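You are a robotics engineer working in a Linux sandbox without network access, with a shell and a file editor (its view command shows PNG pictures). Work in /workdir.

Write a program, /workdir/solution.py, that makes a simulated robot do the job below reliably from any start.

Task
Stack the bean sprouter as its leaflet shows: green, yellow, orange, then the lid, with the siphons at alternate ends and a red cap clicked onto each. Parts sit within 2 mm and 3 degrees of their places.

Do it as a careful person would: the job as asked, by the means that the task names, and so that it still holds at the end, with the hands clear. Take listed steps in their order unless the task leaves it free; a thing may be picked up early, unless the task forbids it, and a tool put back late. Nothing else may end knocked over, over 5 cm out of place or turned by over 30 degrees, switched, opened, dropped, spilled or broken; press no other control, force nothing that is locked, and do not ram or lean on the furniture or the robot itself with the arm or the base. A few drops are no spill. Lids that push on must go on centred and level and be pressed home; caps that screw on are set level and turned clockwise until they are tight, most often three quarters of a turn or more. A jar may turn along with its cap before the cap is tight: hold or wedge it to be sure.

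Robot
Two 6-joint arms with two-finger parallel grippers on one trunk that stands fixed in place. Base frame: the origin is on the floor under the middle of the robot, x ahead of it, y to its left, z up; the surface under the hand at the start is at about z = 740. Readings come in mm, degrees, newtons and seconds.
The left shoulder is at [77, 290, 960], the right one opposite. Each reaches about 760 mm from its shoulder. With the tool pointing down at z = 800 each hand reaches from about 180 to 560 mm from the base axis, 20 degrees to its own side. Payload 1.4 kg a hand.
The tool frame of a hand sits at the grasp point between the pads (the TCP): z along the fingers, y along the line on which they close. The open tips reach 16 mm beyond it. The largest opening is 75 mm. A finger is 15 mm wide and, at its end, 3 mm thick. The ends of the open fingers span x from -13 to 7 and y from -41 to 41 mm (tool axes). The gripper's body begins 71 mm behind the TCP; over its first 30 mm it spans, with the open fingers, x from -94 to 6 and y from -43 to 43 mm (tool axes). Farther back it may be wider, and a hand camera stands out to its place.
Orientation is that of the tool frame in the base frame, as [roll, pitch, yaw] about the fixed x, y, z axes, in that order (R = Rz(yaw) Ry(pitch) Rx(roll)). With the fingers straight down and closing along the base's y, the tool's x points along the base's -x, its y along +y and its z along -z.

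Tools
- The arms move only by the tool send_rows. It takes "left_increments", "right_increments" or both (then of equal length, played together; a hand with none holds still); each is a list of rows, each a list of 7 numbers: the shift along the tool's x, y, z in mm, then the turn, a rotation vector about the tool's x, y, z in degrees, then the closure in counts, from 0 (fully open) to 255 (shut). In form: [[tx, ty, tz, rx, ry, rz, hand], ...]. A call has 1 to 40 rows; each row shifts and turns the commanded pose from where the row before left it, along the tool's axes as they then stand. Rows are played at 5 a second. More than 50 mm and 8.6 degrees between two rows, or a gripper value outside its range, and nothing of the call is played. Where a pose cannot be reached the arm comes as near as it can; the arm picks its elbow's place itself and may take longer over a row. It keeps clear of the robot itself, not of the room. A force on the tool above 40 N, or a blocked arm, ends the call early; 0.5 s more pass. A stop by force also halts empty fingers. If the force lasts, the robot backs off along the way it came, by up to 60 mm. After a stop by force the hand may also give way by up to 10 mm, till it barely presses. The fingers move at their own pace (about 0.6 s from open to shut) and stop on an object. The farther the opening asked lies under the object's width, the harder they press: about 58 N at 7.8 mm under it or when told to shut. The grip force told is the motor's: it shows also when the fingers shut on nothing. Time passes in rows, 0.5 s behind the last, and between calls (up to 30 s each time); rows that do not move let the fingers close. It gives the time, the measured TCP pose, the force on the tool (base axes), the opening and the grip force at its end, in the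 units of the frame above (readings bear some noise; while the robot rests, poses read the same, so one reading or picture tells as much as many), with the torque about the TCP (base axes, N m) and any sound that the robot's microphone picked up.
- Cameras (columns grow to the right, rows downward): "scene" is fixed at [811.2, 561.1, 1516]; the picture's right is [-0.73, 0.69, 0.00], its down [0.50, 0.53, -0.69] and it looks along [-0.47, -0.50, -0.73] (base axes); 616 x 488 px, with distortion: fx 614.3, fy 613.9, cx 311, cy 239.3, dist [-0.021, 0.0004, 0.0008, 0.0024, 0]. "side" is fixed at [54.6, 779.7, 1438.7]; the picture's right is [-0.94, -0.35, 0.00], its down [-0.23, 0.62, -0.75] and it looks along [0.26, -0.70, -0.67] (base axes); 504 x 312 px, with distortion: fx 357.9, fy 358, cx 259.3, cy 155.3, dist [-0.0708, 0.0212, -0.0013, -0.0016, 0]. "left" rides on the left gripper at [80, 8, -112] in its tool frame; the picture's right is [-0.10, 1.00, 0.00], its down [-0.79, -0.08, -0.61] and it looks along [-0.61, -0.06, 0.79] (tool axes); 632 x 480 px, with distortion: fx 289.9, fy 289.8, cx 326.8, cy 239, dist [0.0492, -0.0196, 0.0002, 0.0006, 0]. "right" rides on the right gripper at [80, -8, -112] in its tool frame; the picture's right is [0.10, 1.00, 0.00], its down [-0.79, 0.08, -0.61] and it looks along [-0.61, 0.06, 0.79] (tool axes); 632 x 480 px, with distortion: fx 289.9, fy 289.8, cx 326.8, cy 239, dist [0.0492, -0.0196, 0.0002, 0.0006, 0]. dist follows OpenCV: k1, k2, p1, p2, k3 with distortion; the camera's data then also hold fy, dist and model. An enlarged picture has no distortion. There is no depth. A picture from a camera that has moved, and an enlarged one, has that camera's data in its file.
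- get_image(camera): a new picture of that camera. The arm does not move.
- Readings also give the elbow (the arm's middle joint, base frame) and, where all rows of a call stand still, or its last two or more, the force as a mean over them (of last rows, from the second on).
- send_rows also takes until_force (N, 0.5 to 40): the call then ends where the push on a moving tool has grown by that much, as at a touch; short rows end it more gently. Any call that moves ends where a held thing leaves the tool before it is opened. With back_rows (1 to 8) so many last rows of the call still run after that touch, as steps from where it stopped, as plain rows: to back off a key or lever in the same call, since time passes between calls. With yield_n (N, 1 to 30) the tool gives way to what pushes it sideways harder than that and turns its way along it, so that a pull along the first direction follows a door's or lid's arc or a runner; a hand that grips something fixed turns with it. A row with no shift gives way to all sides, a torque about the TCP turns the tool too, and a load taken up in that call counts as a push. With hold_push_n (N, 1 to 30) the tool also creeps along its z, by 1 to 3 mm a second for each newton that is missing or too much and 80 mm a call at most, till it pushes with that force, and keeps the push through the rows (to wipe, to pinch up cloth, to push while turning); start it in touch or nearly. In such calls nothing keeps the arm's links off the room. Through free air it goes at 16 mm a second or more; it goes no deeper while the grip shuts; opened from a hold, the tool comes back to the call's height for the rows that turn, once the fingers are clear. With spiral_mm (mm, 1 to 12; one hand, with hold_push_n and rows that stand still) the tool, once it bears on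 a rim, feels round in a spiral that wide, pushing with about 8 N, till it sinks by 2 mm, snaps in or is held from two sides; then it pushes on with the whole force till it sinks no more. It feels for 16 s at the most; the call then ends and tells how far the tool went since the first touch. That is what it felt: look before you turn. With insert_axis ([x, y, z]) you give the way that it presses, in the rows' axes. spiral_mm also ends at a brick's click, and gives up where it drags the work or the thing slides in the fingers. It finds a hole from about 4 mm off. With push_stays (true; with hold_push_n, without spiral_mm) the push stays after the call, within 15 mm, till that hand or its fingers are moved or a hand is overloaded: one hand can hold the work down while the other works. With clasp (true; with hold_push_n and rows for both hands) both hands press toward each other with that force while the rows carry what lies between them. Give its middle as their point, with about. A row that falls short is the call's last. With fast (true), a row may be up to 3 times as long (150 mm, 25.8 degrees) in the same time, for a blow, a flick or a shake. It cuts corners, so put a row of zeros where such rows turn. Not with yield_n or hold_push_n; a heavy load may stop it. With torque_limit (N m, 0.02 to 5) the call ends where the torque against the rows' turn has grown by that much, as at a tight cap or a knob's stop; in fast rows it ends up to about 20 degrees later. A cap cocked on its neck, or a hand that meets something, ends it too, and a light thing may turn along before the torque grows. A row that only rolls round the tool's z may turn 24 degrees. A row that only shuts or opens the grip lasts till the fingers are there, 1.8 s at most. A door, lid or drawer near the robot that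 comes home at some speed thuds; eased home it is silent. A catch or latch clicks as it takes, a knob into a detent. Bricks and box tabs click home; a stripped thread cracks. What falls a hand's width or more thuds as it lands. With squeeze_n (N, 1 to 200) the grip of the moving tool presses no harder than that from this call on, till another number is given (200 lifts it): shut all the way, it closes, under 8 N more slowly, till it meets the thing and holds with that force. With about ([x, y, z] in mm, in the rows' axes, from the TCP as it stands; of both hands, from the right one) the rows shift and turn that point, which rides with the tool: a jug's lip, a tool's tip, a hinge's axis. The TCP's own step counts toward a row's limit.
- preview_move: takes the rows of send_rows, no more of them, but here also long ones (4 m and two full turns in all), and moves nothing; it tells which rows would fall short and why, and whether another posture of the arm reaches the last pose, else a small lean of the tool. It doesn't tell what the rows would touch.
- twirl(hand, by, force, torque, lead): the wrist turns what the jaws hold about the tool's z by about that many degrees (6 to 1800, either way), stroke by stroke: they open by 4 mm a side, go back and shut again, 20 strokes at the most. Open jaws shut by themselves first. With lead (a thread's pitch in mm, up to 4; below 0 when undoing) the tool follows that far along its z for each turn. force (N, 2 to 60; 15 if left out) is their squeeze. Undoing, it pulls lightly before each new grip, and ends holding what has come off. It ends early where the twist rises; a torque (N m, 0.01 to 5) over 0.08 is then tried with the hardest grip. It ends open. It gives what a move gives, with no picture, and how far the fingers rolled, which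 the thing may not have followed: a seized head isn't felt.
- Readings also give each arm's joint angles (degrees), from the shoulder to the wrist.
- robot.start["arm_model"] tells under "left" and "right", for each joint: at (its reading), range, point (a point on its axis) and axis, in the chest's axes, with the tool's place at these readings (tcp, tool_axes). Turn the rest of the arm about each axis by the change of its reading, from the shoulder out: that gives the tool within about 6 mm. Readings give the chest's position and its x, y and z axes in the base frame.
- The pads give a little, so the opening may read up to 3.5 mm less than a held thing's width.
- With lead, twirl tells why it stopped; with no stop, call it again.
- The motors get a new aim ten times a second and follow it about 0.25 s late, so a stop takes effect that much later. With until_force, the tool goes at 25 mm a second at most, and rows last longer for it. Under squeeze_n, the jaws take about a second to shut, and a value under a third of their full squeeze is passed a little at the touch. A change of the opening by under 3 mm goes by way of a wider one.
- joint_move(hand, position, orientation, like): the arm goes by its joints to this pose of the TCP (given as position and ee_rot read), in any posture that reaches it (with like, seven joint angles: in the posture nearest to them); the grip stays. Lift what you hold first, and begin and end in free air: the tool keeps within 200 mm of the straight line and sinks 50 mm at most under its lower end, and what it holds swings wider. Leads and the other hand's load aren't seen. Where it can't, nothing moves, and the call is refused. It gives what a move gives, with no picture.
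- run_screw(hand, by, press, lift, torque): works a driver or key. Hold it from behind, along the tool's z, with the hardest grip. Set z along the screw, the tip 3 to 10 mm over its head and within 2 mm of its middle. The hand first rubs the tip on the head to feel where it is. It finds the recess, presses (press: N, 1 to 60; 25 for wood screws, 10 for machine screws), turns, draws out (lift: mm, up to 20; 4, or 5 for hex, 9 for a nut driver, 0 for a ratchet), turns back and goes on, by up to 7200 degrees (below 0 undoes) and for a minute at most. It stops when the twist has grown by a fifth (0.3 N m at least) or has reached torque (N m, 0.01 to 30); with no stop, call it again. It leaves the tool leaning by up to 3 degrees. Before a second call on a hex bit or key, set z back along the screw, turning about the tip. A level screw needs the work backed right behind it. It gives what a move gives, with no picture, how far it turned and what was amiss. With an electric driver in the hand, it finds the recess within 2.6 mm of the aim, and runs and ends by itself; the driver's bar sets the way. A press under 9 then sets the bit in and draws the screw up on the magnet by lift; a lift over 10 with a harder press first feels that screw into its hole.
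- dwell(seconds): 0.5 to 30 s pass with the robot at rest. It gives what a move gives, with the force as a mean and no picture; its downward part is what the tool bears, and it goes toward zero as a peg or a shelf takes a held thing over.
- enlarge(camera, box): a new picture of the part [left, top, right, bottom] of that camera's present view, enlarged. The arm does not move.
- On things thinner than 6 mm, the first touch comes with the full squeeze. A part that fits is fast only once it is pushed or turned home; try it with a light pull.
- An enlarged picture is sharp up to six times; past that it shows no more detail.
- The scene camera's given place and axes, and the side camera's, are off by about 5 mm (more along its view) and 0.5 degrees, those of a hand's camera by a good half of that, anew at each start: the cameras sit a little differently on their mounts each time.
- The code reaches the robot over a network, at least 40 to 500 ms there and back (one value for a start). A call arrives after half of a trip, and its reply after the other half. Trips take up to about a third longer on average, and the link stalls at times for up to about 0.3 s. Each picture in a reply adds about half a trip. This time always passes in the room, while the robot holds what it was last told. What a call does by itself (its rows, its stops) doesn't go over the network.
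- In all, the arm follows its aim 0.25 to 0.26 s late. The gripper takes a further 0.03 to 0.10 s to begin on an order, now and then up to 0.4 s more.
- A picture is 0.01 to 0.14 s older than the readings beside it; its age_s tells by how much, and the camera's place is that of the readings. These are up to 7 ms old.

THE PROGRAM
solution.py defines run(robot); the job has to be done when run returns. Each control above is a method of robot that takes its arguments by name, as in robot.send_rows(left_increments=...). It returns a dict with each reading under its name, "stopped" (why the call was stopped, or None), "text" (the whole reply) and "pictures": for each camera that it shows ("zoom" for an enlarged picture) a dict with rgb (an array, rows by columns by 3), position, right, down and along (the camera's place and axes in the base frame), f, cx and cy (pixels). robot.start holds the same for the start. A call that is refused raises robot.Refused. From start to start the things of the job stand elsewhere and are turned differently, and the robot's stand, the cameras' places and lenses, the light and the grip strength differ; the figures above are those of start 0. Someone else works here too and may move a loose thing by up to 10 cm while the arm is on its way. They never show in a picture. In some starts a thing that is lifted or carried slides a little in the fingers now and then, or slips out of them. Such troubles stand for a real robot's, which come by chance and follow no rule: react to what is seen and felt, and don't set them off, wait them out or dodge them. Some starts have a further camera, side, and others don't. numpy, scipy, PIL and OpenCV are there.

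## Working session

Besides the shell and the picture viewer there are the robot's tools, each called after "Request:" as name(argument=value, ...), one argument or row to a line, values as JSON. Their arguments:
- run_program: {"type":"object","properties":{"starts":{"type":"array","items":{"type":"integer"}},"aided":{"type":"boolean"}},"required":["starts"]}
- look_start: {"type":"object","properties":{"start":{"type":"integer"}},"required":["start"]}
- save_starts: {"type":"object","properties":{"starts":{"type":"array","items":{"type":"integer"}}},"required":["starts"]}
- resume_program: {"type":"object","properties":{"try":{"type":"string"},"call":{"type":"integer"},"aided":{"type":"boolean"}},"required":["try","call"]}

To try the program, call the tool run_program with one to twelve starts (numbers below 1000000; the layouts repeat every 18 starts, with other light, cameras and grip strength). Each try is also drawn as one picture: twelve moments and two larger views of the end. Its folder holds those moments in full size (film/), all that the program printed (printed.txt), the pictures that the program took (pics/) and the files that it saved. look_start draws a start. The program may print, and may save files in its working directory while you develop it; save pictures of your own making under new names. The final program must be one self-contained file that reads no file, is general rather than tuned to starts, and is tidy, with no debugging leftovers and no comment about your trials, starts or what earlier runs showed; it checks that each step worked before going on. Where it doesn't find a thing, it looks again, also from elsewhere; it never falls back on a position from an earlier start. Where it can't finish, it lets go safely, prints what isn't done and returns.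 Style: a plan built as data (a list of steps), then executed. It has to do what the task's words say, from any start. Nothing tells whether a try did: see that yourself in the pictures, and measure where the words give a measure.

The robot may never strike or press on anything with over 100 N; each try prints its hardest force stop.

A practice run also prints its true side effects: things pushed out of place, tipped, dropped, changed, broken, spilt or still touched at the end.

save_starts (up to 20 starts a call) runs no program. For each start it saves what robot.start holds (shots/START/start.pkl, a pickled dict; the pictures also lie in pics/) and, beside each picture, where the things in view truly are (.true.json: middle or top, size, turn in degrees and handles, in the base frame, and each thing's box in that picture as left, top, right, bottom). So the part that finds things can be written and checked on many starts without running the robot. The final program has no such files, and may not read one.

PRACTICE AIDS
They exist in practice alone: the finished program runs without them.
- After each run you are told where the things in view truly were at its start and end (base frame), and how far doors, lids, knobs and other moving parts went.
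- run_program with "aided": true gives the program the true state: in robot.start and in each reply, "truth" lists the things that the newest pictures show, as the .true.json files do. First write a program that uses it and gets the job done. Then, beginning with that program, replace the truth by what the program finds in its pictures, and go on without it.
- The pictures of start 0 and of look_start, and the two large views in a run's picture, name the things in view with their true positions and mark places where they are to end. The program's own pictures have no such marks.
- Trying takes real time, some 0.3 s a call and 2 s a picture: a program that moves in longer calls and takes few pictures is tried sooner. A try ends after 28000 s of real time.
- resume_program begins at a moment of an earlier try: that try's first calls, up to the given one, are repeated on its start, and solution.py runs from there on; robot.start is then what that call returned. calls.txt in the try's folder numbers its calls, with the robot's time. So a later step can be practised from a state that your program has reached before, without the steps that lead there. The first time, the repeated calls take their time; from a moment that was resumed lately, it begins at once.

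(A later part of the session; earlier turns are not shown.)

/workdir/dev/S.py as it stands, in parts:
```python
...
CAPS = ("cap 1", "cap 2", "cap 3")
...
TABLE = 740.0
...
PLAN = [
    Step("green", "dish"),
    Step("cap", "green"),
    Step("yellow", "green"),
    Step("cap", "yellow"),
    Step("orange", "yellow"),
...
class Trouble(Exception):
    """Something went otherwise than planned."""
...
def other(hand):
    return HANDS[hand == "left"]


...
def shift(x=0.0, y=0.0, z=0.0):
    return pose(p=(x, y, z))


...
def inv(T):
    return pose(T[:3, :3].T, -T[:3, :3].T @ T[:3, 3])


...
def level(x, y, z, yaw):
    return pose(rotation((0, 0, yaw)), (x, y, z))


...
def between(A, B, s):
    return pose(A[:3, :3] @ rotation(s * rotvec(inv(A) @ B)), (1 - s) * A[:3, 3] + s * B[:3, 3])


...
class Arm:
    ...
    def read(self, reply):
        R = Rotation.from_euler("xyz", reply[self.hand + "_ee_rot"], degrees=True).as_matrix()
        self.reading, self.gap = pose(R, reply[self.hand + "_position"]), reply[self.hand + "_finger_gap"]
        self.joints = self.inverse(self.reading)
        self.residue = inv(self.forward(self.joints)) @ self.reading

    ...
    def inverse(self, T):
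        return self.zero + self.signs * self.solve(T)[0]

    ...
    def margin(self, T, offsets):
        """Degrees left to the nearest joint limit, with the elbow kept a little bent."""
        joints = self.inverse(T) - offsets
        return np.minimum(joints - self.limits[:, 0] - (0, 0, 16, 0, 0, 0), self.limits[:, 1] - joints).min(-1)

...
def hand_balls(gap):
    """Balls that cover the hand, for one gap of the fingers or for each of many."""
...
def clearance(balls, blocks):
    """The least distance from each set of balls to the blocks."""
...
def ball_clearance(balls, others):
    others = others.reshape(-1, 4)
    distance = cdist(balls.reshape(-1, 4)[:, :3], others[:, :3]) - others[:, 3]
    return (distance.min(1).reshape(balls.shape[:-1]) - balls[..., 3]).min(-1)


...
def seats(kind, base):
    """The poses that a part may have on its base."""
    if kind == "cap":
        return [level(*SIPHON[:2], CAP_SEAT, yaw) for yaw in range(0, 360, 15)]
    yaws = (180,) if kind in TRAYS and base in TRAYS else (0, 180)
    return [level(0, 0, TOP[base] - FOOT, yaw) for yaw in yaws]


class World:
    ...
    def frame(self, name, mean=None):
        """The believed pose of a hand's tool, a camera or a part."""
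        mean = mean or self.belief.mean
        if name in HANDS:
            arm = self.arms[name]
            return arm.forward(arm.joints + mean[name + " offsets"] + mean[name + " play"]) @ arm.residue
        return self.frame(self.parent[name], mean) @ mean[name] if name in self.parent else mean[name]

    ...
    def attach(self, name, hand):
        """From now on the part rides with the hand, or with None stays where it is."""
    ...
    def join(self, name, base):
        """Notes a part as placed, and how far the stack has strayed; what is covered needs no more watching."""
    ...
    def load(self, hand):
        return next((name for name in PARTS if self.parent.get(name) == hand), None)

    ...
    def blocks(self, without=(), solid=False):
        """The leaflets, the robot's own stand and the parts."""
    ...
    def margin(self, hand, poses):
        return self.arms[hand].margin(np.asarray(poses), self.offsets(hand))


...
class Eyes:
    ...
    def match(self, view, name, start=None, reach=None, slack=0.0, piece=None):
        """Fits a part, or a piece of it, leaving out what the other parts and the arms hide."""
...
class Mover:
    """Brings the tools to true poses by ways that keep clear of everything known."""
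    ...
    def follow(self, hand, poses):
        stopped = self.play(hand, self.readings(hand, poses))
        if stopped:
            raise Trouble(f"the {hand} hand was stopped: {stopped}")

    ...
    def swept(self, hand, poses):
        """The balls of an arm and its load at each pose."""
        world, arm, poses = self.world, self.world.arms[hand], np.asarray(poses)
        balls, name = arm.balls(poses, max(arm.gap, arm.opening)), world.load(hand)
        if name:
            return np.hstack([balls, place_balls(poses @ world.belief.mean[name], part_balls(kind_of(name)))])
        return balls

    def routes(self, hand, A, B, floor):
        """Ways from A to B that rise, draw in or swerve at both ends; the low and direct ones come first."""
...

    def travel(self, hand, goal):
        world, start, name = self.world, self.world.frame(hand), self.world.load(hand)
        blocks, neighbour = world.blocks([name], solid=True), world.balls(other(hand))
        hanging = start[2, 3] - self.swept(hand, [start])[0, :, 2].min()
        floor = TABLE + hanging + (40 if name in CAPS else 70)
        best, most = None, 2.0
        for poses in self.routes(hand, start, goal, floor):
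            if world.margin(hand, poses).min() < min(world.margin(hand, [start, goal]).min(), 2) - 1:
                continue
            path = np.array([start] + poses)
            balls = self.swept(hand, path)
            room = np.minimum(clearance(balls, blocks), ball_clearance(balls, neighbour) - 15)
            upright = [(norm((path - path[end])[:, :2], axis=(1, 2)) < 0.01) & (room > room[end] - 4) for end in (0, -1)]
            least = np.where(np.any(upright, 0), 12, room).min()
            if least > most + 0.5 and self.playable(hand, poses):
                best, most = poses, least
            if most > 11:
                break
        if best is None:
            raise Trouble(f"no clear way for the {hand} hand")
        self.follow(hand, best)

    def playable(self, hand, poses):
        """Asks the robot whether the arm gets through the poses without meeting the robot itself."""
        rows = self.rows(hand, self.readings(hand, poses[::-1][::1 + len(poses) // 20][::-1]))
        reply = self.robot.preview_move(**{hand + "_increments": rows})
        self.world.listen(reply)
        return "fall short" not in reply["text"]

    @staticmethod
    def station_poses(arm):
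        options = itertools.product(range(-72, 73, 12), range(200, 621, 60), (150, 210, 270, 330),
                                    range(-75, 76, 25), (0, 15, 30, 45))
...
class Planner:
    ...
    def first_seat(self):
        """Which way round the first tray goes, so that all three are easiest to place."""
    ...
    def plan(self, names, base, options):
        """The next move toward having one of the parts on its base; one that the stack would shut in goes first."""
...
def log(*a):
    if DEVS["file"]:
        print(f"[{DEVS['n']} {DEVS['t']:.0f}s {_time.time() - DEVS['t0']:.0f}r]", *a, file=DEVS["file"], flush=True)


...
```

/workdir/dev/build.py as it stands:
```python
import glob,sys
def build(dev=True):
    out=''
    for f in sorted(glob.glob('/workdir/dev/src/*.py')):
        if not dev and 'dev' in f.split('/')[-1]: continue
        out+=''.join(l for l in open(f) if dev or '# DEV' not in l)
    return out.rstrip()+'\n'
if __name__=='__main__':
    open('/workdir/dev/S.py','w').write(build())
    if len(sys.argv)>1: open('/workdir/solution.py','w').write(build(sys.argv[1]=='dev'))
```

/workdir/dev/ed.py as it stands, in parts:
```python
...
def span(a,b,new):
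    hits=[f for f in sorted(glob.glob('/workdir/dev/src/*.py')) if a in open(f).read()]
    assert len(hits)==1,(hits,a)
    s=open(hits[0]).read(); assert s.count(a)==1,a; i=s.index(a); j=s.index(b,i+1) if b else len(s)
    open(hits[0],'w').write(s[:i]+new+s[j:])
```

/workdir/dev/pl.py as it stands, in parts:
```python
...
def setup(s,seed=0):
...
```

View /workdir/runs/025_start11/film.png

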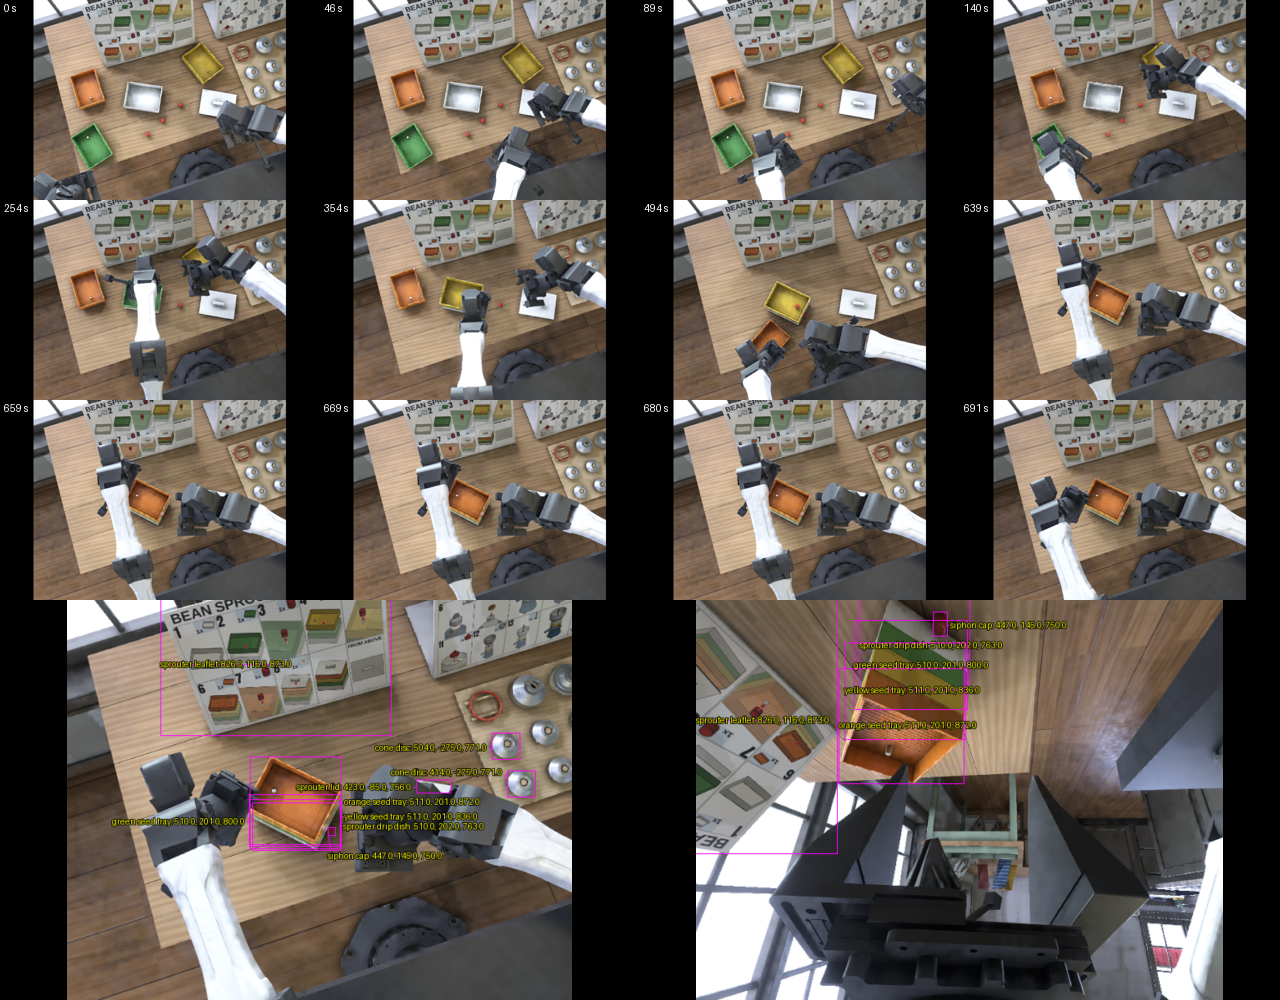

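```bash
cd /workdir; W=170 dev/lg 25_11 203 233 'loosened|fit#.* (cap|lid|orange|dish) ' | head -44; echo ...; W=170 dev/lg 25_11 370 403 'loosened|fit#.* (cap|lid|dish|green|siphon) ' | head -50
```

```text
203 fit#568 left green sup 0.89 seen 0.63 sur 0.5 sc 2.3 d [1.1 0.2 0.7 0 -0.2 0.1] true [549 211 800] 63 tilt 0 err [14 -5.3 0.2]
203 fit#570 right green sup 0.85 seen 0.87 sur 0.5 sc 2.3 d [0.4 0 -0.2 -0.2 0 0] true [549 211 800] 63 tilt 0 err [13.7 -6.3 -0.6]
203 fit#572 scene green sup 0.59 seen 0.20 sur 1 sc 2.7 d [0.2 -0.3 -0.6 0 0 -0.1] true [549 211 800] 63 tilt 0 err [14.2 -6.7 -0.7]
203 fit#573 right green sup 0.85 seen 0.86 sur 0.3 sc 2.3 d [0.7 0.2 -0.3 0 0 0] true [549 211 800] 63 tilt 0 err [13.8 -6 -0.4]
203 fit#574 right green sup 0.85 seen 0.86 sur 0.2 sc 2.3 d [0.7 0.2 -0.3 -0.1 0 0] true [549 211 800] 63 tilt 0 err [13.8 -6 -0.4]
203 fit#576 left green sup 0.89 seen 0.63 sur 0.2 sc 2.3 d [-0.1 0 -0.1 0 0 0] true [549 211 800] 63 tilt 0 err [13.7 -6.8 -0.1]
203 fit#578 right green sup 0.86 seen 0.85 sur 1 sc 2.3 d [1.1 0.3 -0.2 -0.1 0 0.1] true [549 211 800] 63 tilt 0 err [13.9 -5.7 -0.2]
203 fit#580 scene green sup 0.95 seen 0.20 sur 0.9 sc 2.7 d [-0.2 0.7 2.9 0 0 0.1] true [549 211 800] 63 tilt 0 err [13 -6.6 3]
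203 sits green [0.5 0.6 0.3] [0.1 -0.3] true [549 211 800] 63 tilt 0 err [13.7 -6.7 0.1] true [549 211 763] 63 tilt 0 err [13.7 -6.4 -0.5]
203 sits green [0.5 0.1 0.1] [0.2 0] true [549 211 800] 63 tilt 0 err [13.7 -6.5 -0.4] true [549 211 763] 63 tilt 0 err [13.5 -6.5 -0.5]
204 fit#581 left green sup 0.90 seen 0.63 sur 0.7 sc 1.3 d [-0.4 0.1 -0.6 0 0 0] true [549 211 800] 63 tilt 0 err [13.5 -6.8 -1]
204 leaflet left 0.86 [746.9 82.2]
205 fit#583 right green sup 0.79 seen 0.94 sur 1.1 sc 0.9 d [1.1 0.4 -0.7 -0.1 0.1 -0.1] true [549 211 800] 63 tilt 0 err [14.6 -5.3 -1.2]
205 fit#585 right green sup 0.83 seen 0.94 sur 0.8 sc 0.9 d [1.1 0.5 -0.7 0 0.1 -0.2] true [549 211 800] 63 tilt 0 err [14.6 -5.1 -1.2]
205 fit#586 right green sup 0.83 seen 0.94 sur 0.3 sc 0.9 d [1.2 0.5 -0.8 0 0.2 -0.3] true [549 211 800] 63 tilt 0 err [14.7 -5 -1.3]
205 fit#589 right green sup 0.83 seen 0.94 sur 1 sc 0.9 d [1.4 -1.2 -1.1 -0.3 0.1 -0.2] true [549 211 800] 63 tilt 0 err [16.2 -5.6 -1.5]
206 fit#591 scene green sup 0.69 seen 0.19 sur 1.2 sc 0.6 d [0.4 -1.1 -5.3 0 0 0] true [549 211 800] 63 tilt 0 err [15.7 -6.5 -5.7]
206 fit#592 scene yellow sup 0.54 seen 0.21 sur 0.3 sc 0.5 d [0.3 -0.6 1.7 0 0 0] true [614 -81 762] -161 tilt 0 err [10.7 -7.9 1.2]
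206 fit#595 scene yellow sup 0.57 seen 0.21 sur 0.2 sc 0.5 d [-0.4 1 0.1 0 0 -0.3] true [614 -81 762] -161 tilt 0 err [11.9 -9.1 -0.4]
206 MOVE yellow left cost 5.9 base green grasp [73.5 -28.3 34.2] lean 40 q [34 72 43 31 67 -31] [17 26 111 3 83 -8] to [563.2 204.5 813.5] off [1.3 -0.8 1.2 -4.4 1.7 0.9]
206 watch right 486 dist 595 elev 0.47 frame 0.01
208 rows right 12 [540 -186.9 1068.8] F [3.4 -0.1 0.4] gap 75 
211 rows left 27 [540 -70.6 808.8] F [-0.5 -0.4 0.9] gap 24.8 
212 fit#597 left yellow sup 0.86 seen 0.83 sur 1.7 sc 2.8 d [3.5 5.2 4.8 0.9 -0.1 -0.5] true [614 -81 762] -161 tilt 0 err [9.3 -14 4.2]
213 rows left 3 [538.6 -74.3 794.3] F [-4.4 1.6 0.5] gap 24.8 
214 fit#598 left yellow sup 0.81 seen 0.79 sur 1 sc 2.9 d [0.9 -0.1 0.6 0.1 0 0] true [614 -81 762] -161 tilt 0 err [10.2 -8.4 0]
214 fit#599 left yellow sup 0.82 seen 0.79 sur 0.5 sc 2.9 d [0.1 -0.4 0.2 0 0.1 0.1] true [614 -81 762] -161 tilt 0 err [10.8 -7.8 -0.3]
214 fit#600 left yellow sup 0.84 seen 0.79 sur 0.2 sc 2.9 d [0.1 -0.3 0.2 0.1 0.1 0.1] true [614 -81 762] -161 tilt 0 err [10.8 -7.9 -0.3]
215 rows left 5 [539.9 -75.5 770.9] F [-2.4 1.1 1.1] gap 24.8 
216 fit#601 left yellow sup 0.83 seen 0.73 sur 1.1 sc 3 d [0.7 -0.4 0.2 0.1 0.1 0] true [614 -81 762] -161 tilt 0 err [10.3 -7.9 -0.3]
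216 fit#602 left yellow sup 0.83 seen 0.73 sur 0.8 sc 3 d [0.2 -0.4 0.2 0.1 0.1 0] true [614 -81 762] -161 tilt 0 err [10.7 -7.7 -0.4]
216 fit#603 left yellow sup 0.84 seen 0.73 sur 0.2 sc 3 d [0.2 -0.4 0.2 0.1 0.1 0.1] true [614 -81 762] -161 tilt 0 err [10.7 -7.7 -0.3]
216 grasp miss [1.1 -1.1 0.6 0 0 0]
217 rows left 1 [539.9 -75.8 770.3] F [-2.1 1.5 1.3] gap 2.6 
218 fit#604 left yellow sup 0.90 seen 0.52 sur 0.6 sc 3 d [-0.8 -0.2 0.4 0.1 0 -0.2] true [615 -81 762] -161 tilt 0 err [10.8 -7.6 -0.1]
219 rows left 9 [536.4 -74.3 813.5] F [0 -1.1 -1.6] gap 2.6 
220 fit#605 left yellow sup 0.93 seen 0.52 sur 0.4 sc 3 d [0.1 -0.2 -0.4 0 -0.3 0.1] true [611 -79 802] -161 tilt 1 err [11 -8.3 1.6]
223 fit#606 scene green sup 0.96 seen 1.00 sur 1.6 sc 2.8 d [-0.6 0.8 3.5 0 0 0.1] true [549 211 800] 63 tilt 0 err [13.5 -6.4 3.1]
226 rows left 15 [493.8 155.6 879.1] F [2.1 -0.8 -1.1] gap 2.6 
226 watch right 365 dist 388 elev 0.39 frame 0.0
228 rows right 11 [453.1 -2 951.8] F [2 0.1 1.4] gap 75 
232 fit#607 left green sup 0.32 seen 0.38 sur 1.7 sc 2.7 d [5.5 -7.5 7.4 -1.2 -0.9 0.1] true [543 214 800] 59 tilt 0 err [29 -7.9 7]
232 fit#608 left yellow sup 0.80 seen 0.52 sur 0.8 sc 3 d [0.1 -0.1 -0.1 -0.1 -0.2 -0.1] true [548 206 873] -117 tilt 1 err [12.6 -2.4 -2.2]
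232 fit#609 right green sup 0.36 seen 0.72 sur 4.8 sc 2.2 d [-11.3 3.5 6.2 2 0.7 -1.3] true [543 214 800] 59 tilt 0 err [12.8 -17.8 5.6]
...
370 rows left 5 [523 179 845.8] F [-2.1 0.3 0.5] gap 14.9 snap
371 rows left 1 [523.9 178.8 844.1] F [0.1 0.1 0.5] gap 27.6 
372 rows left 6 [524.7 178.2 885.7] F [3.7 -1.2 -0.1] gap 27.6 
376 fit#859 left yellow sup 0.95 seen 0.86 sur 0.8 sc 2.1 d [1.3 0.5 0.6 -0.2 0.1 -0.2] true [544 213 836] -121 tilt 0 err [13.7 -7.9 0.9]
376 fit#861 right yellow sup 0.81 seen 0.82 sur 0.3 sc 2.5 d [-0.2 0.2 0.1 0.1 0.1 -0.1] true [544 213 836] -121 tilt 0 err [14.3 -6.7 0.5]
376 fit#863 scene yellow sup 0.99 seen 0.23 sur 0.9 sc 2.6 d [0.2 -0.6 1.8 0 0 0.1] true [544 213 836] -121 tilt 0 err [13.5 -6.5 2]
376 fit#864 right yellow sup 0.81 seen 0.82 sur 0.2 sc 2.5 d [0.2 0.1 0 0 0 0] true [544 213 836] -121 tilt 0 err [13.9 -6.7 0.2]
376 fit#865 right yellow sup 0.82 seen 0.82 sur 0.1 sc 2.5 d [0.1 0.1 0 0 0 0] true [544 213 836] -121 tilt 0 err [13.9 -6.7 0.2]
376 fit#868 left yellow sup 0.95 seen 0.86 sur 0.4 sc 2.1 d [0.2 -0.1 0.3 -0.1 0 0] true [544 213 836] -121 tilt 0 err [13.8 -6.6 0.4]
376 fit#870 right yellow sup 0.79 seen 0.82 sur 0.7 sc 2.5 d [0.2 0.1 0.4 0.1 0.1 0.1] true [544 213 836] -121 tilt 0 err [13.9 -6.8 0.6]
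376 fit#872 scene yellow sup 0.99 seen 0.23 sur 0.5 sc 2.6 d [0.1 -0.3 1.3 0 0 0] true [544 213 836] -121 tilt 0 err [13.7 -6.5 1.5]
376 sits yellow [0.6 0 0.1] [0.4 -0.2] true [544 213 836] -121 tilt 0 err [14 -6.5 0.2] true [544 213 800] 59 tilt 0 err [13.6 -6.4 0.2]
376 sits yellow [0.6 0 0.1] [0.4 -0.2] true [544 213 836] -121 tilt 0 err [14 -6.5 0.2] true [544 213 800] 59 tilt 0 err [13.6 -6.3 0.2]
377 fit#873 left yellow sup 0.95 seen 0.86 sur 1.2 sc 1.4 d [0 0.1 0.2 0 0 0] true [544 213 836] -121 tilt 0 err [14.1 -6.6 0.4]
377 fit#874 left orange sup 0.84 seen 0.87 sur 2.5 sc 0.8 d [-2.3 -0.3 -1.3 0.2 0.2 -0.3] true [661 430 762] -179 tilt 0 err [19 -6.8 -1.2]
377 fit#875 left orange sup 0.85 seen 0.87 sur 0.7 sc 0.8 d [-1.2 -0.7 -1 0.3 0.1 0] true [661 430 762] -179 tilt 0 err [17.8 -6.2 -1]
377 fit#876 left orange sup 0.86 seen 0.87 sur 0.5 sc 0.8 d [-1.3 -0.9 -1 0.4 0.2 -0.2] true [661 430 762] -179 tilt 0 err [17.9 -6 -1]
378 fit#877 right yellow sup 0.77 seen 0.90 sur 0.4 sc 0.8 d [-0.1 0 0 0 0.1 0] true [544 213 836] -121 tilt 0 err [13.8 -6.1 0.2]
378 fit#878 right orange sup 0.75 seen 0.31 sur 1.2 sc 0.5 d [-0.7 -2.9 -1 0 0 0] true [661 430 762] -179 tilt 0 err [17.3 -4.1 -1]
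378 fit#879 right yellow sup 0.78 seen 0.90 sur 0.4 sc 0.8 d [0.1 0 0.1 0.1 0 0] true [544 213 836] -121 tilt 0 err [13.8 -6.4 0.3]
378 fit#880 right yellow sup 0.78 seen 0.90 sur 0.3 sc 0.8 d [-0.3 -0.1 0 0.2 0.2 -0.2] true [544 213 836] -121 tilt 0 err [13.9 -6 0.2]
378 fit#881 right orange sup 0.74 seen 0.31 sur 0.1 sc 0.5 d [0.4 -0.6 -0.3 0 0 0] true [661 430 762] -179 tilt 0 err [16.2 -6.5 -0.3]
378 fit#882 right orange sup 0.77 seen 0.32 sur 0.2 sc 0.5 d [0 -1 -0.4 0 0 -1.1] true [661 430 762] -179 tilt 0 err [16.7 -6.1 -0.4]
382 cap rests [(0 -171 [0.92 0 0 0]) (90 -88 [0.6 0 0 0]) (90 -89 [0.59 0 0 0]) (90 -89 [0.58 0 0 0])] true [447 145 750] -63 tilt 0 err [13 -2.3 -1.8]
383 fit#906 scene yellow sup 0.74 seen 0.23 sur 0.6 sc 0.6 d [-0.3 0.5 -2.4 0 0 0] true [544 213 836] -121 tilt 0 err [14.4 -6.3 -2.2]
383 fit#907 scene orange sup 0.79 seen 1.00 sur 1.1 sc 0.5 d [-2.1 -1.3 -6.3 0 0 0] true [661 430 762] -179 tilt 0 err [18.7 -5.7 -6.3]
383 fit#909 scene yellow sup 0.81 seen 0.23 sur 0.2 sc 0.6 d [0.2 0.8 0 0 0 0] true [544 213 836] -121 tilt 0 err [14.4 -6.9 0.3]
383 fit#910 scene orange sup 0.79 seen 1.00 sur 1.2 sc 0.5 d [-2 -1.3 -6.1 -0.1 -0.1 0] true [661 430 762] -179 tilt 0 err [18.6 -5.7 -6.1]
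383 MOVE orange left cost 6.6 base None grasp [27.3 53.5 35.2] lean 30 q [-7 69 45 36 87 -5] [-12 17 139 14 62 -69] to [402.5 322.9 740] off [1.2 -0.4 0.1 -2.8 1.8 1.2]
383 watch right 332 dist 529 elev 0.61 frame 0.0
385 rows right 7 [344.1 29.7 1007.6] F [-1 -0.8 -2] gap 75 
387 rows left 25 [639.1 375.4 808.1] F [0.7 -0.4 0.3] gap 24.7 
388 fit#911 left orange sup 0.64 seen 0.95 sur 1.1 sc 2.6 d [-1.7 0.9 0 -0.2 0.4 -0.3] true [661 430 762] -179 tilt 0 err [18.2 -8 -0.1]
388 fit#912 left orange sup 0.67 seen 0.95 sur 0.5 sc 2.6 d [0 -0.2 0 -0.2 0.1 0.1] true [661 430 762] -179 tilt 0 err [16.6 -6.9 0]
388 fit#913 left orange sup 0.66 seen 0.95 sur 0.1 sc 2.6 d [0.1 0 0.1 -0.1 0.1 0] true [661 430 762] -179 tilt 0 err [16.5 -7 0]
389 rows left 3 [639.3 374.6 793.5] F [-0.1 0.5 1.4] gap 24.7 
390 fit#914 left orange sup 0.63 seen 0.91 sur 0.8 sc 2.7 d [-0.2 0.1 0 -0.1 0.2 0] true [661 430 762] -179 tilt 0 err [16.8 -7.2 0]
390 fit#915 left orange sup 0.60 seen 0.91 sur 0.5 sc 2.7 d [0 -0.1 0 -0.2 0.1 0.1] true [661 430 762] -179 tilt 0 err [16.5 -6.9 0]
390 fit#916 left orange sup 0.64 seen 0.91 sur 0.1 sc 2.7 d [0 -0.1 0.1 -0.2 0.1 0.1] true [661 430 762] -179 tilt 0 err [16.5 -7 0]
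391 rows left 6 [640.3 374 767.9] F [0.1 0.7 1] gap 24.7 
392 fit#917 left orange sup 0.62 seen 0.76 sur 0.7 sc 2.9 d [0.4 0.1 0.9 0 0 0] true [661 430 762] -179 tilt 0 err [16.1 -7.1 0.8]
392 fit#918 left orange sup 0.63 seen 0.76 sur 0.5 sc 2.9 d [0.3 0.1 0.2 0 0 0] true [661 430 762] -179 tilt 0 err [16.2 -7.1 0.1]
392 fit#919 left orange sup 0.62 seen 0.76 sur 0.1 sc 2.9 d [0.5 0.1 0.3 0 0 -0.1] true [661 430 762] -179 tilt 0 err [16.1 -7.2 0.3]
392 grasp miss [0.8 0.8 -0.9 -0.1 -0.1 -0.2]
393 rows left 1 [639.5 374.6 765.7] F [2.8 0.4 1.3] gap 2.5 
394 fit#920 left orange sup 0.71 seen 0.61 sur 1 sc 2.9 d [-0.4 1.5 0.3 0.5 0.3 -0.8] true [661 428 762] -178 tilt 0 err [16.8 -6.3 0.3]
394 fit#921 left orange sup 0.76 seen 0.61 sur 0.4 sc 2.9 d [0.2 0.2 0.2 0.1 0 -0.1] true [661 428 762] -178 tilt 0 err [16.3 -5.7 0.2]
394 fit#922 left orange sup 0.78 seen 0.61 sur 0.3 sc 2.9 d [0.4 0.3 0.3 0.2 0 -0.2] true [661 428 762] -178 tilt 0 err [16.1 -5.8 0.3]
395 rows left 9 [638.2 373.9 812] F [2.3 0.8 -1.6] gap 2.5 
396 fit#923 left orange sup 0.75 seen 0.61 sur 0.7 sc 2.8 d [-0.5 0.1 -0.4 0.5 0 -0.1] true [660 427 806] -179 tilt 1 err [16.5 -5.6 1.7]
```

```bash
cd /workdir; W=170 dev/lg 25_11 395 403 'loosened|fit#.* (cap|lid|dish|green|siphon) ' | head -14; sed -n '225,228p;398,402p' runs/025_start11/calls.txt | cut -c1-700; ls runs/025_start11/pics | head -3; cat dev/kin.py | head -80
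```

```text
395 rows left 9 [638.2 373.9 812] F [2.3 0.8 -1.6] gap 2.5 
396 fit#923 left orange sup 0.75 seen 0.61 sur 0.7 sc 2.8 d [-0.5 0.1 -0.4 0.5 0 -0.1] true [660 427 806] -179 tilt 1 err [16.5 -5.6 1.7]
396 fit#924 left orange sup 0.75 seen 0.61 sur 0.1 sc 2.8 d [-0.2 0.3 -0.1 0.1 0 -0.2] true [660 427 806] -179 tilt 1 err [16.5 -5.8 1.8]
396 watch right 233 dist 377 elev 0.61 frame 0.0
398 rows right 7 [297.8 130.2 948.4] F [-2.2 -2.8 0.4] gap 75 
401 rows left 28 [332 316 811.2] F [-0.1 0.3 -0.7] gap 2.5 
402 fit#925 left yellow sup 0.07 seen 0.18 sur 1.3 sc 0.9 d [2.5 -5.9 -9.5 -1.3 -0.4 0.2] true [509 200 836] -134 tilt 0 err [43 7.5 -9.3]
402 fit#926 left orange sup 0.77 seen 0.61 sur 0.6 sc 1.7 d [-0.2 0 -0.1 -0.1 0 -0.1] true [389 326 806] 121 tilt 1 err [12.1 -4.7 -3.2]
402 fit#928 left orange sup 0.74 seen 0.61 sur 0.5 sc 1.7 d [0.5 -1.1 0.2 -0.6 -0.2 0.6] true [389 326 806] 121 tilt 1 err [15.6 -3.2 -1.1]
403 rows left 2 [330.1 317 798.2] F [-1.9 -1.5 -0.6] gap 2.5 
225 277.5 s preview_move
226 281.3 s send_rows
227 281.6 s preview_move
228 284.7 s send_rows
398 474.9 s send_rows
399 475.3 s preview_move
400 475.6 s preview_move
401 482.1 s send_rows
402 482.4 s get_image
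000_left.json
000_left.png
000_right.json
# kinematic-only run of the whole job with disturbances
from pl import *
import S, io, contextlib
class Fake:
    Refused=KeyError
    def __init__(s,st):
        s.start=st; s.T={h:Arm(st,h).reading for h in HANDS}; s.gap={h:75. for h in HANDS}; s.n=0
    def reply(s):
        r={'stopped':None,'text':''}
        for h in HANDS:
            r[h+'_position']=s.T[h][:3,3]; r[h+'_ee_rot']=Rotation.from_matrix(s.T[h][:3,:3]).as_euler('xyz',degrees=True); r[h+'_finger_gap']=s.gap[h]
        return r
    def send_rows(s,**k):
        (key,rows),=k.items(); h=key.split('_')[0]; s.n+=1
        for r in rows:
            assert norm(r[:3])<=50 and norm(r[3:6])<=8.6,r
            s.T[h]=s.T[h]@from_vector(np.array(r[:6])); s.gap[h]=max(75*(1-r[6]/255),s.job.world.arms[h].width)
        return s.reply()
    def preview_move(s,**k): return s.reply()
def sim(a):
    s,seed=a; st,w,p=setup(s,seed); rng=np.random.default_rng(seed*100+s); t0=time.time()
    if w.leaflet is None: w.leaflet=level(w.frame('dish')[0,3]+170,150,TABLE,0)
    R=Fake(st); job=Job(R); R.job=job; job.world=job.eyes.world=job.mover.world=w; job.planner=p
    def look(*a): w.known|=set(PARTS); return {n:True for n in PARTS}
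    job.eyes.look=job.eyes.scan=look
    def drop(n,T):
        if n not in CAPS or T[2,2]>.8: return level(*T[:2,3],TABLE,yaw_of(T))
        m=apply(T,(0,0,10)); return shift(*m[:2],TABLE)@(cap_rests()[1] if T[2,2]<-.8 else turn(z=math.degrees(math.atan2(T[1,2],T[0,2])))@cap_rests()[2])
    pd=job.put_down
    def put_down(h,t): n=w.load(h); pd(h,t); w.belief.mean[n]=drop(n,w.frame(n))
    job.put_down=put_down
    ex=job.execute; moves=[]; done=set()
    def execute(m):
        if seed and m.name not in done and rng.random()<.35:
            done.add(m.name); k=kind_of(m.name)
            for _ in range(50):
                T=shift(*(rng.uniform(40,100)*unit(rng.normal(size=2))))@w.frame(m.name)@turn(z=rng.uniform(-30,30))
                if clearance(place_balls(T[None],part_balls(k)),w.blocks([m.name],True))[0]>10 and min(norm(T[:2,3]-a.base[:2]) for a in w.arms.values())<(600 if k!='cap' else 530) and T[0,3]>200:
                    w.belief.mean[m.name]=T@(cap_rests()[rng.integers(10)] if k=='cap' and rng.random()<.4 else pose()); break
            moves.append('~'); raise Trouble('moved')
        moves.append(f'{m.name[0]}{m.hand[0].upper()}{m.cost:.0f}'+('' if m.base else '>')); ex(m)
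    job.execute=execute; job.click=lambda m:setattr(w,'clicked',True) or True
    o=io.StringIO()
    with contextlib.redirect_stdout(o):
        try:
            for step in PLAN: job.perform(step)
        except Trouble as e:
            print('FAIL'); pickle.dump((w,p,step),open(f'/tmp/kin_{s}_{seed}.pkl','wb'))
        job.withdraw()
    L=[l for l in o.getvalue().split('\n') if l and 'moved' not in l]
    return f'{s}/{seed} {" ".join(moves)} {time.time()-t0:.0f}s',{l:L.count(l) for l in L}
if __name__=='__main__':
    seeds=range(int(sys.argv[1]),int(sys.argv[2])); n=0
    with Pool(2) as P:
        for r,L in P.imap(sim,[(s,k) for k in seeds for s in range(18)]):
            n+=1
            if L: print(r,L,flush=True)
    print(n,'runs',r)
```

```bash
cd /workdir; cat dev/pl.py | head -40; ls runs/025_start11/pics | grep -E '^(39[0-9]|40[0-4]|22[0-9]|23[0-2])' | tr '\n' ' '; ls runs/025_start11/pics | wc -l; ls runs/025_start11/pics | tail -3; cat dev/ed.py
```

```text
# offline planning through the whole job
from util import *
from multiprocessing import Pool
def setup(s,seed=0):
    st,th=start(s); w=World(st); rng=np.random.default_rng(seed)
    for k,v in th.items():
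        if k=='cap':
            for n,T in zip(CAPS,v): w.belief.set(n,T,0.0); w.known.add(n)
        elif k=='leaflet': w.leaflet=level(v[0,3],v[1,3],TABLE,yaw_of(v)+90)@shift(-98,0,0)
        else: w.belief.set(k,v,0.0); w.known.add(k)
    if seed:
        for h in HANDS: w.belief.mean[h+' offsets']=rng.normal(size=6)*(1,.7,.7,2.5,1.5,1.5)
    p=Planner(w); p.note_ground(); return st,w,p
def sim(a):
    s,seed=a; st,w,p=setup(s,seed); out=f'{s}/{seed}:'; t0=time.time()
    if w.known!=set(PARTS): return out+' missing'
    for step in PLAN:
        names=[n for n in PARTS if kind_of(n)==step.part and n not in w.base_of]
        for k in range(4):
            try: m=p.plan(names,step.base,[p.first_seat()] if step.base=='dish' else seats(step.part,step.base))
            except Trouble as e: return out+f' FAIL {step.part}'
            out+=f' {m.name[0]}{m.hand[0].upper()}{m.cost:.1f}'+('' if m.base else '>')
            w.belief.mean[m.name]=w.frame(m.base)@m.seat if m.base else m.seat
            if m.base: w.join(m.name,m.base); break
        else: return out+' LOOP'
    return out+f' {time.time()-t0:.0f}s'
if __name__=='__main__':
    seeds=[int(a) for a in sys.argv[1:]]
    with Pool(2) as P:
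        for r in P.imap(sim,[(s,k) for s in range(18) for k in seeds]): print(r)
220_zoom.json 220_zoom.png 221_zoom.json 221_zoom.png 222_zoom.json 222_zoom.png 227_zoom.json 227_zoom.png 228_zoom.json 228_zoom.png 229_zoom.json 229_zoom.png 230_zoom.json 230_zoom.png 232_left.json 232_left.png 390_zoom.json 390_zoom.png 391_zoom.json 391_zoom.png 392_zoom.json 392_zoom.png 393_zoom.json 393_zoom.png 395_zoom.json 395_zoom.png 396_zoom.json 396_zoom.png 398_left.json 398_left.png 399_zoom.json 399_zoom.png 400_zoom.json 400_zoom.png 401_zoom.json 401_zoom.png 402_zoom.json 402_zoom.png 403_zoom.json 403_zoom.png 404_zoom.json 404_zoom.png 752
596_right.png
597_scene.json
597_scene.png
import glob
def sub(a,b,n=1):
    hits=[f for f in sorted(glob.glob('/workdir/dev/src/*.py')) if a in open(f).read()]
    c=sum(open(f).read().count(a) for f in hits)
    assert c==n or (n==0 and c),(c,a)
    for f in hits:
        s=open(f).read(); open(f,'w').write(s.replace(a,b))
def span(a,b,new):
    hits=[f for f in sorted(glob.glob('/workdir/dev/src/*.py')) if a in open(f).read()]
    assert len(hits)==1,(hits,a)
    s=open(hits[0]).read(); assert s.count(a)==1,a; i=s.index(a); j=s.index(b,i+1) if b else len(s)
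    open(hits[0],'w').write(s[:i]+new+s[j:])
```

```bash
cd /workdir/dev && python3 build.py && cat > rc.py <<'EOF'
from pl import *
class Fake:
    def preview_move(s,**k): return {'text':''}
def case(a,b,name,top,ftop,off):
    st,w,p=setup(11); D='/workdir/runs/025_start11/fits/'
    A,B,C=(pickle.load(open(D+f'{n}.pkl','rb')) for n in (a,b,ftop))
    M=w.belief.mean['left camera']; TA,TB=(x[0]['pose']@inv(M) for x in (A,B))
    w.belief.mean['left offsets']=np.zeros(6); arm=w.arms['left']
    arm.read({'left_ee_rot':Rotation.from_matrix(TA[:3,:3]).as_euler('xyz',degrees=True),'left_position':TA[:3,3],'left_finger_gap':2.5}); arm.opening=0
    w.belief.mean[name]=A[3][0]; w.attach(name,'left')
    w.belief.mean[top]=C[2][1]; w.known={name,top}; w.base_of={top:'dish'}; w.covered={'dish'}; w.leaflet=level(747,82,TABLE,0)
    m=Mover(Fake(),w); got=[]; m.follow=lambda h,P:got.append(P); m.travel('left',TB)
    return w,m,[TA]+got[0]
if __name__=='__main__':
  for args in [(605,608,'yellow','green',606,0),(924,926,'orange','yellow',909,0)]:
    w,m,P=case(*args); bl=w.blocks([args[2]],True)[2:]; balls=m.swept('left',P); n=len(hand_balls(0))+6
    print(args[2],len(P)-1,'rows')
    for T,b in zip(P,balls): print(T[:3,3].round(),w.arms['left'].inverse(T).round(),'hand',clearance(b[:n],bl).round(),'load',clearance(b[n:],bl).round(),'low',b[n:,2].min().round())
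EOF
python3 rc.py
```

```text
yellow 15 rows
[546. -83. 816.] [ 34.  70.  38.  39.  67. -31.] hand 66.0 load 149.0 low 781.0
[546. -83. 832.] [ 34.  70.  35.  43.  67. -31.] hand 73.0 load 149.0 low 797.0
[546. -83. 848.] [ 34.  70.  30.  47.  67. -31.] hand 82.0 load 149.0 low 814.0
[546. -83. 864.] [ 34.  72.  23.  52.  67. -31.] hand 92.0 load 149.0 low 830.0
[546. -83. 864.] [ 34.  72.  23.  52.  67. -31.] hand 92.0 load 149.0 low 830.0
[546. -58. 866.] [ 32.  61.  45.  41.  68. -28.] hand 84.0 load 119.0 low 832.0
[546. -33. 868.] [ 31.  54.  56.  35.  70. -26.] hand 77.0 load 90.0 low 834.0
[544.  -8. 870.] [ 29.  49.  65.  30.  71. -23.] hand 73.0 load 61.0 low 836.0
[542.  16. 872.] [ 27.  44.  73.  26.  73. -21.] hand 70.0 load 35.0 low 837.0
[538.  40. 874.] [ 25.  40.  80.  22.  75. -19.] hand 72.0 load 19.0 low 839.0
[533.  64. 875.] [ 24.  36.  86.  19.  76. -17.] hand 72.0 load 19.0 low 841.0
[527.  87. 877.] [ 22.  33.  92.  17.  78. -15.] hand 59.0 load 21.0 low 843.0
[520. 110. 879.] [ 20.  29.  97.  15.  80. -12.] hand 50.0 load 23.0 low 845.0
[512. 132. 881.] [ 18.  26. 102.  13.  81. -10.] hand 46.0 load 25.0 low 847.0
[503. 153. 883.] [ 17.  22. 107.  11.  83.  -8.] hand 47.0 load 27.0 low 848.0
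[503. 153. 883.] [ 17.  22. 107.  11.  83.  -8.] hand 47.0 load 27.0 low 848.0
orange 28 rows
[649. 371. 818.] [-7. 67. 40. 44. 86. -5.] hand 55.0 load 83.0 low 784.0
[649. 371. 831.] [-7. 67. 37. 47. 86. -5.] hand 61.0 load 83.0 low 797.0
[649. 371. 844.] [-7. 67. 34. 50. 86. -5.] hand 68.0 load 83.0 low 810.0
[649. 371. 844.] [-7. 67. 34. 50. 86. -5.] hand 68.0 load 83.0 low 810.0
[627. 368. 844.] [-8. 57. 52. 41. 86. -5.] hand 59.0 load 70.0 low 810.0
[606. 366. 844.] [-8. 51. 65. 36. 86. -6.] hand 51.0 load 62.0 low 810.0
[584. 363. 844.] [-8. 45. 74. 31. 86. -6.] hand 45.0 load 59.0 low 810.0
[563. 360. 844.] [-8. 40. 83. 28. 86. -6.] hand 40.0 load 56.0 low 810.0
[541. 358. 844.] [-8. 36. 91. 24. 86. -6.] hand 43.0 load 53.0 low 810.0
[520. 355. 844.] [-8. 31. 98. 22. 86. -6.] hand 45.0 load 51.0 low 810.0
[520. 355. 844.] [-8. 31. 98. 22. 86. -6.] hand 45.0 load 51.0 low 810.0
[497. 353. 844.] [ -8.  27. 104.  20.  83. -12.] hand 53.0 load 44.0 low 810.0
[474. 351. 844.] [ -9.  23. 110.  19.  80. -18.] hand 66.0 load 30.0 low 811.0
[451. 348. 844.] [-10.  19. 116.  18.  77. -24.] hand 81.0 load 12.0 low 811.0
[428. 344. 844.] [-11.  15. 121.  18.  74. -30.] hand 97.0 load 26.0 low 811.0
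[404. 340. 844.] [-11.  12. 126.  19.  71. -37.] hand 115.0 load 44.0 low 811.0
[379. 336. 844.] [-12.   8. 130.  21.  69. -43.] hand 129.0 load 57.0 low 811.0
[355. 331. 844.] [-13.   4. 135.  23.  66. -50.] hand 145.0 load 64.0 low 811.0
[330. 326. 844.] [-14.  -0. 138.  26.  64. -57.] hand 161.0 load 74.0 low 812.0
[305. 321. 844.] [-15.  -5. 142.  30.  63. -64.] hand 178.0 load 85.0 low 812.0
[279. 315. 844.] [-15.  -9. 146.  34.  61. -72.] hand 195.0 load 98.0 low 812.0
[279. 315. 844.] [-15.  -9. 146.  34.  61. -72.] hand 195.0 load 98.0 low 812.0
[301. 317. 844.] [-14.  -4. 142.  33.  62. -71.] hand 179.0 load 81.0 low 812.0
[322. 318. 844.] [-13.   1. 137.  32.  62. -70.] hand 164.0 load 64.0 low 812.0
[343. 320. 844.] [-13.   5. 133.  32.  62. -69.] hand 149.0 load 46.0 low 812.0
[343. 320. 844.] [-13.   5. 133.  32.  62. -69.] hand 149.0 load 46.0 low 812.0
[343. 320. 828.] [-13.   7. 134.  28.  62. -69.] hand 141.0 load 46.0 low 796.0
[343. 320. 812.] [-13.  10. 136.  24.  62. -69.] hand 135.0 load 47.0 low 780.0
[343. 320. 812.] [-13.  10. 136.  24.  62. -69.] hand 135.0 load 47.0 low 780.0
```

```bash
cd /workdir/dev && python3 - <<'EOF'
from ed import *
span('    def travel(self, hand, goal):','    def playable(',
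'''    def travel(self, hand, goal):
        """Takes the first route with room to spare, or else the one with most."""
        world, start, name = self.world, self.world.frame(hand), self.world.load(hand)
        blocks, neighbour = world.blocks([name], solid=True), world.balls(other(hand))
        hanging = start[2, 3] - self.swept(hand, [start])[0, :, 2].min()
        floor = TABLE + hanging + (40 if name in CAPS else 70)
        best, most = None, 0.0
        for poses in self.routes(hand, start, goal, floor):
            if world.margin(hand, poses).min() < min(world.margin(hand, [start, goal]).min(), 2) - 1:
                continue
            path = np.array([start] + poses)
            balls = self.swept(hand, path)
            room = np.minimum(clearance(balls, blocks), ball_clearance(balls, neighbour) - 15)
            upright = [(norm((path - path[i])[:, :2], axis=(1, 2)) < 0.01) & (room > room[i] - 4) for i in (0, -1)]
            least = np.where(np.any(upright, 0), np.inf, room).min()
            if least > most + 2.5 and self.playable(hand, poses):
                best, most = self.paced(hand, path, room), least
            if most > 30:
                break
        if best is None:
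            raise Trouble(f"no clear way for the {hand} hand")
        log("route", hand, round(min(most, 999)), len(best))  # DEV
        self.follow(hand, best)

    def paced(self, hand, path, room):
        """The path in steps that are the shorter the less room there is, as fast joints lag unevenly."""
        turns = np.abs(np.diff(self.world.arms[hand].inverse(path), axis=0)).max(1)
        allowed = np.clip(ndimage.minimum_filter1d(room, 5)[1:] / 8, 1.5, 7)
        counts = np.maximum(np.ceil(turns / allowed), 1).astype(int)
        return [between(A, B, (i + 1) / count) for A, B, count in zip(path, path[1:], counts) for i in range(count)]

''')
EOF
python3 build.py && python3 rc.py | awk 'NR%3==1 || /rows/' | cut -c1-100
```

```text
yellow 44 rows
[546. -83. 830.] [ 34.  70.  35.  42.  67. -31.] hand 72.0 load 149.0 low 796.0
[546. -83. 850.] [ 34.  70.  30.  47.  67. -31.] hand 83.0 load 149.0 low 816.0
[546. -83. 860.] [ 34.  71.  26.  50.  67. -31.] hand 90.0 load 149.0 low 826.0
[539. -78. 866.] [ 34.  65.  36.  46.  67. -31.] hand 93.0 load 143.0 low 832.0
[532. -72. 873.] [ 34.  61.  43.  44.  67. -31.] hand 96.0 load 136.0 low 838.0
[522. -64. 882.] [ 34.  56.  50.  41.  67. -31.] hand 102.0 load 127.0 low 848.0
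[506. -52. 897.] [ 34.  49.  59.  39.  67. -31.] hand 112.0 load 116.0 low 863.0
[498. -33. 904.] [ 33.  43.  68.  36.  67. -30.] hand 113.0 load 95.0 low 870.0
[496.   6. 904.] [ 30.  36.  80.  29.  70. -26.] hand 109.0 load 57.0 low 870.0
[490.  44. 904.] [ 27.  29.  90.  24.  73. -22.] hand 116.0 load 48.0 low 870.0
[475. 104. 904.] [ 22.  20. 105.  17.  77. -16.] hand 86.0 load 48.0 low 870.0
[446. 172. 904.] [ 16.   8. 120.  12.  83.  -8.] hand 74.0 load 49.0 low 870.0
[474. 163. 899.] [ 16.  15. 113.  13.  83.  -8.] hand 63.0 load 43.0 low 865.0
[503. 153. 894.] [ 17.  21. 106.  14.  83.  -8.] hand 58.0 load 38.0 low 859.0
[503. 153. 883.] [ 17.  22. 107.  11.  83.  -8.] hand 47.0 load 27.0 low 848.0
orange 54 rows
[649. 371. 831.] [-7. 67. 37. 47. 86. -5.] hand 61.0 load 83.0 low 797.0
[642. 370. 844.] [-7. 64. 40. 47. 86. -5.] hand 66.0 load 79.0 low 810.0
[624. 368. 844.] [-8. 56. 54. 40. 86. -5.] hand 58.0 load 69.0 low 810.0
[599. 365. 844.] [-8. 49. 68. 34. 86. -6.] hand 48.0 load 60.0 low 810.0
[574. 362. 844.] [-8. 43. 79. 30. 86. -6.] hand 42.0 load 58.0 low 810.0
[537. 357. 844.] [-8. 35. 92. 24. 86. -6.] hand 43.0 load 53.0 low 810.0
[500. 353. 844.] [ -8.  28. 104.  19.  86.  -6.] hand 52.0 load 49.0 low 810.0
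[463. 348. 844.] [ -8.  20. 115.  16.  86.  -6.] hand 73.0 load 44.0 low 810.0
[442. 346. 844.] [ -8.  17. 120.  15.  84.  -9.] hand 86.0 load 36.0 low 810.0
[419. 343. 844.] [ -9.  13. 125.  15.  80. -18.] hand 102.0 load 36.0 low 811.0
[394. 339. 844.] [-10.   9. 130.  16.  75. -27.] hand 119.0 load 51.0 low 811.0
[369. 334. 844.] [-12.   5. 134.  18.  71. -37.] hand 136.0 load 69.0 low 811.0
[343. 329. 844.] [-13.   0. 138.  22.  67. -47.] hand 152.0 load 77.0 low 811.0
[316. 323. 844.] [-14.  -4. 141.  26.  64. -57.] hand 169.0 load 83.0 low 812.0
[289. 317. 844.] [-15.  -7. 145.  32.  62. -68.] hand 189.0 load 94.0 low 812.0
[290. 316. 844.] [-15.  -6. 144.  33.  61. -71.] hand 187.0 load 90.0 low 812.0
[322. 318. 844.] [-13.   1. 137.  32.  62. -70.] hand 164.0 load 64.0 low 812.0
[343. 320. 828.] [-13.   7. 134.  28.  62. -69.] hand 141.0 load 46.0 low 796.0
```

```bash
cd /workdir/dev && cat > mv.py <<'EOF'
# lists moves of resting boxes, from the truth in the logs
import re,sys,glob
Z={'dish':[763],'green':[762,800],'yellow':[762,836],'orange':[762,872],'lid':[756,902]}
for a in sys.argv[1:]:
  for f in sorted(glob.glob(f'/workdir/runs/{int(a):03d}_*/log.txt')):
    last={}; out=[]; cur=''
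    for l in open(f):
        if ' MOVE ' in l: cur=l.split()[4]
        m=re.match(r'\[(\d+).*fit#\d+ \w+ (\w+) sup.*true \[(.*?)\] (\S+)',l)
        if not m or m[2] not in Z: continue
        p=[float(x) for x in m[3].split(',')]+[float(m[4])]; k=m[2]
        if k in last:
            q=last[k][1]; d=((p[0]-q[0])**2+(p[1]-q[1])**2)**.5; y=(p[3]-q[3]+180)%360-180
            if p[2] in Z[k] and q[2]==p[2] and (d>3.2 or abs(y)>2) and not (k==cur and d<5): out.append(f'{k}@{last[k][0]}-{m[1]}({cur}) {d:.0f}mm {y:.0f}')
        last[k]=(m[1],p)
    print(f.split('/')[3],'; '.join(out))
EOF
python3 mv.py 22 23 24 25
cat > near.py <<'EOF'
# can a cap beside the full stack be fetched?
from pl import *
def sim(s):
    st,w,p=setup(s); out=[]
    if w.leaflet is None: w.leaflet=level(w.frame('dish')[0,3]+170,150,TABLE,0)
    for step,n in zip(PLAN[:5],('green','cap 1','yellow','cap 2','orange')):
        w.belief.mean[n]=w.frame(step.base)@(p.first_seat() if step.base=='dish' else seats(step.part,step.base)[0]); w.join(n,step.base)
    D=w.frame('dish')
    for d in DS:
        row=''
        for x,y in ((75+d,0),(0,55+d),(-75-d,0),(0,-55-d)):
            w.belief.mean['cap 3']=D@shift(x,y)
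            try: m=p.plan(['cap 3'],'orange',seats('cap','orange')); row+='+'
            except Trouble: row+='.'
        out.append(row)
    return s,D[:2,3].round(),out
DS=[int(a) for a in sys.argv[1:]]
if __name__=='__main__':
    with Pool(2) as P: R=P.map(sim,range(18))
    print({d:sum(r[2][i].count('+') for r in R) for i,d in enumerate(DS)},'of 72')
    for r in R[:8]: print(*r)
EOF
time python3 near.py 15 25 35 50 70 100
```

```text
022_start10 
022_start11 
022_start3 
022_start7 green@19-24(green) 55mm 1
022_start8 
022_start9 
023_start11 green@98-103(green) 57mm 0
023_start12 
023_start6 lid@420-426(lid) 59mm 6
023_start8 
024_start13 
024_start14 
025_start10 
025_start11 green@223-232(yellow) 7mm -4; yellow@383-402(orange) 37mm -13
025_start12 
025_start15 
025_start16 
025_start17 
{15: 0, 25: 0, 35: 54, 50: 60, 70: 65, 100: 58} of 72
0 [411.  46.] ['....', '....', '+++.', '++++', '++++', '++++']
1 [476. -39.] ['....', '....', '++.+', '++.+', '++++', '++.+']
2 [550. 112.] ['....', '....', '++.+', '++.+', '++.+', '++.+']
3 [431.  76.] ['....', '....', '+++.', '+++.', '+++.', '+++.']
4 [474.  78.] ['....', '....', '+++.', '+++.', '++++', '++++']
5 [455. 160.] ['....', '....', '+++.', '++++', '+++.', '+++.']
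6 [533.  99.] ['....', '....', '+..+', '+..+', '++++', '++.+']
7 [504. -66.] ['....', '....', '.+++', '.+++', '++++', '.+++']
real	5m3.258s
user	9m16.958s
sys	0m0.194s
```

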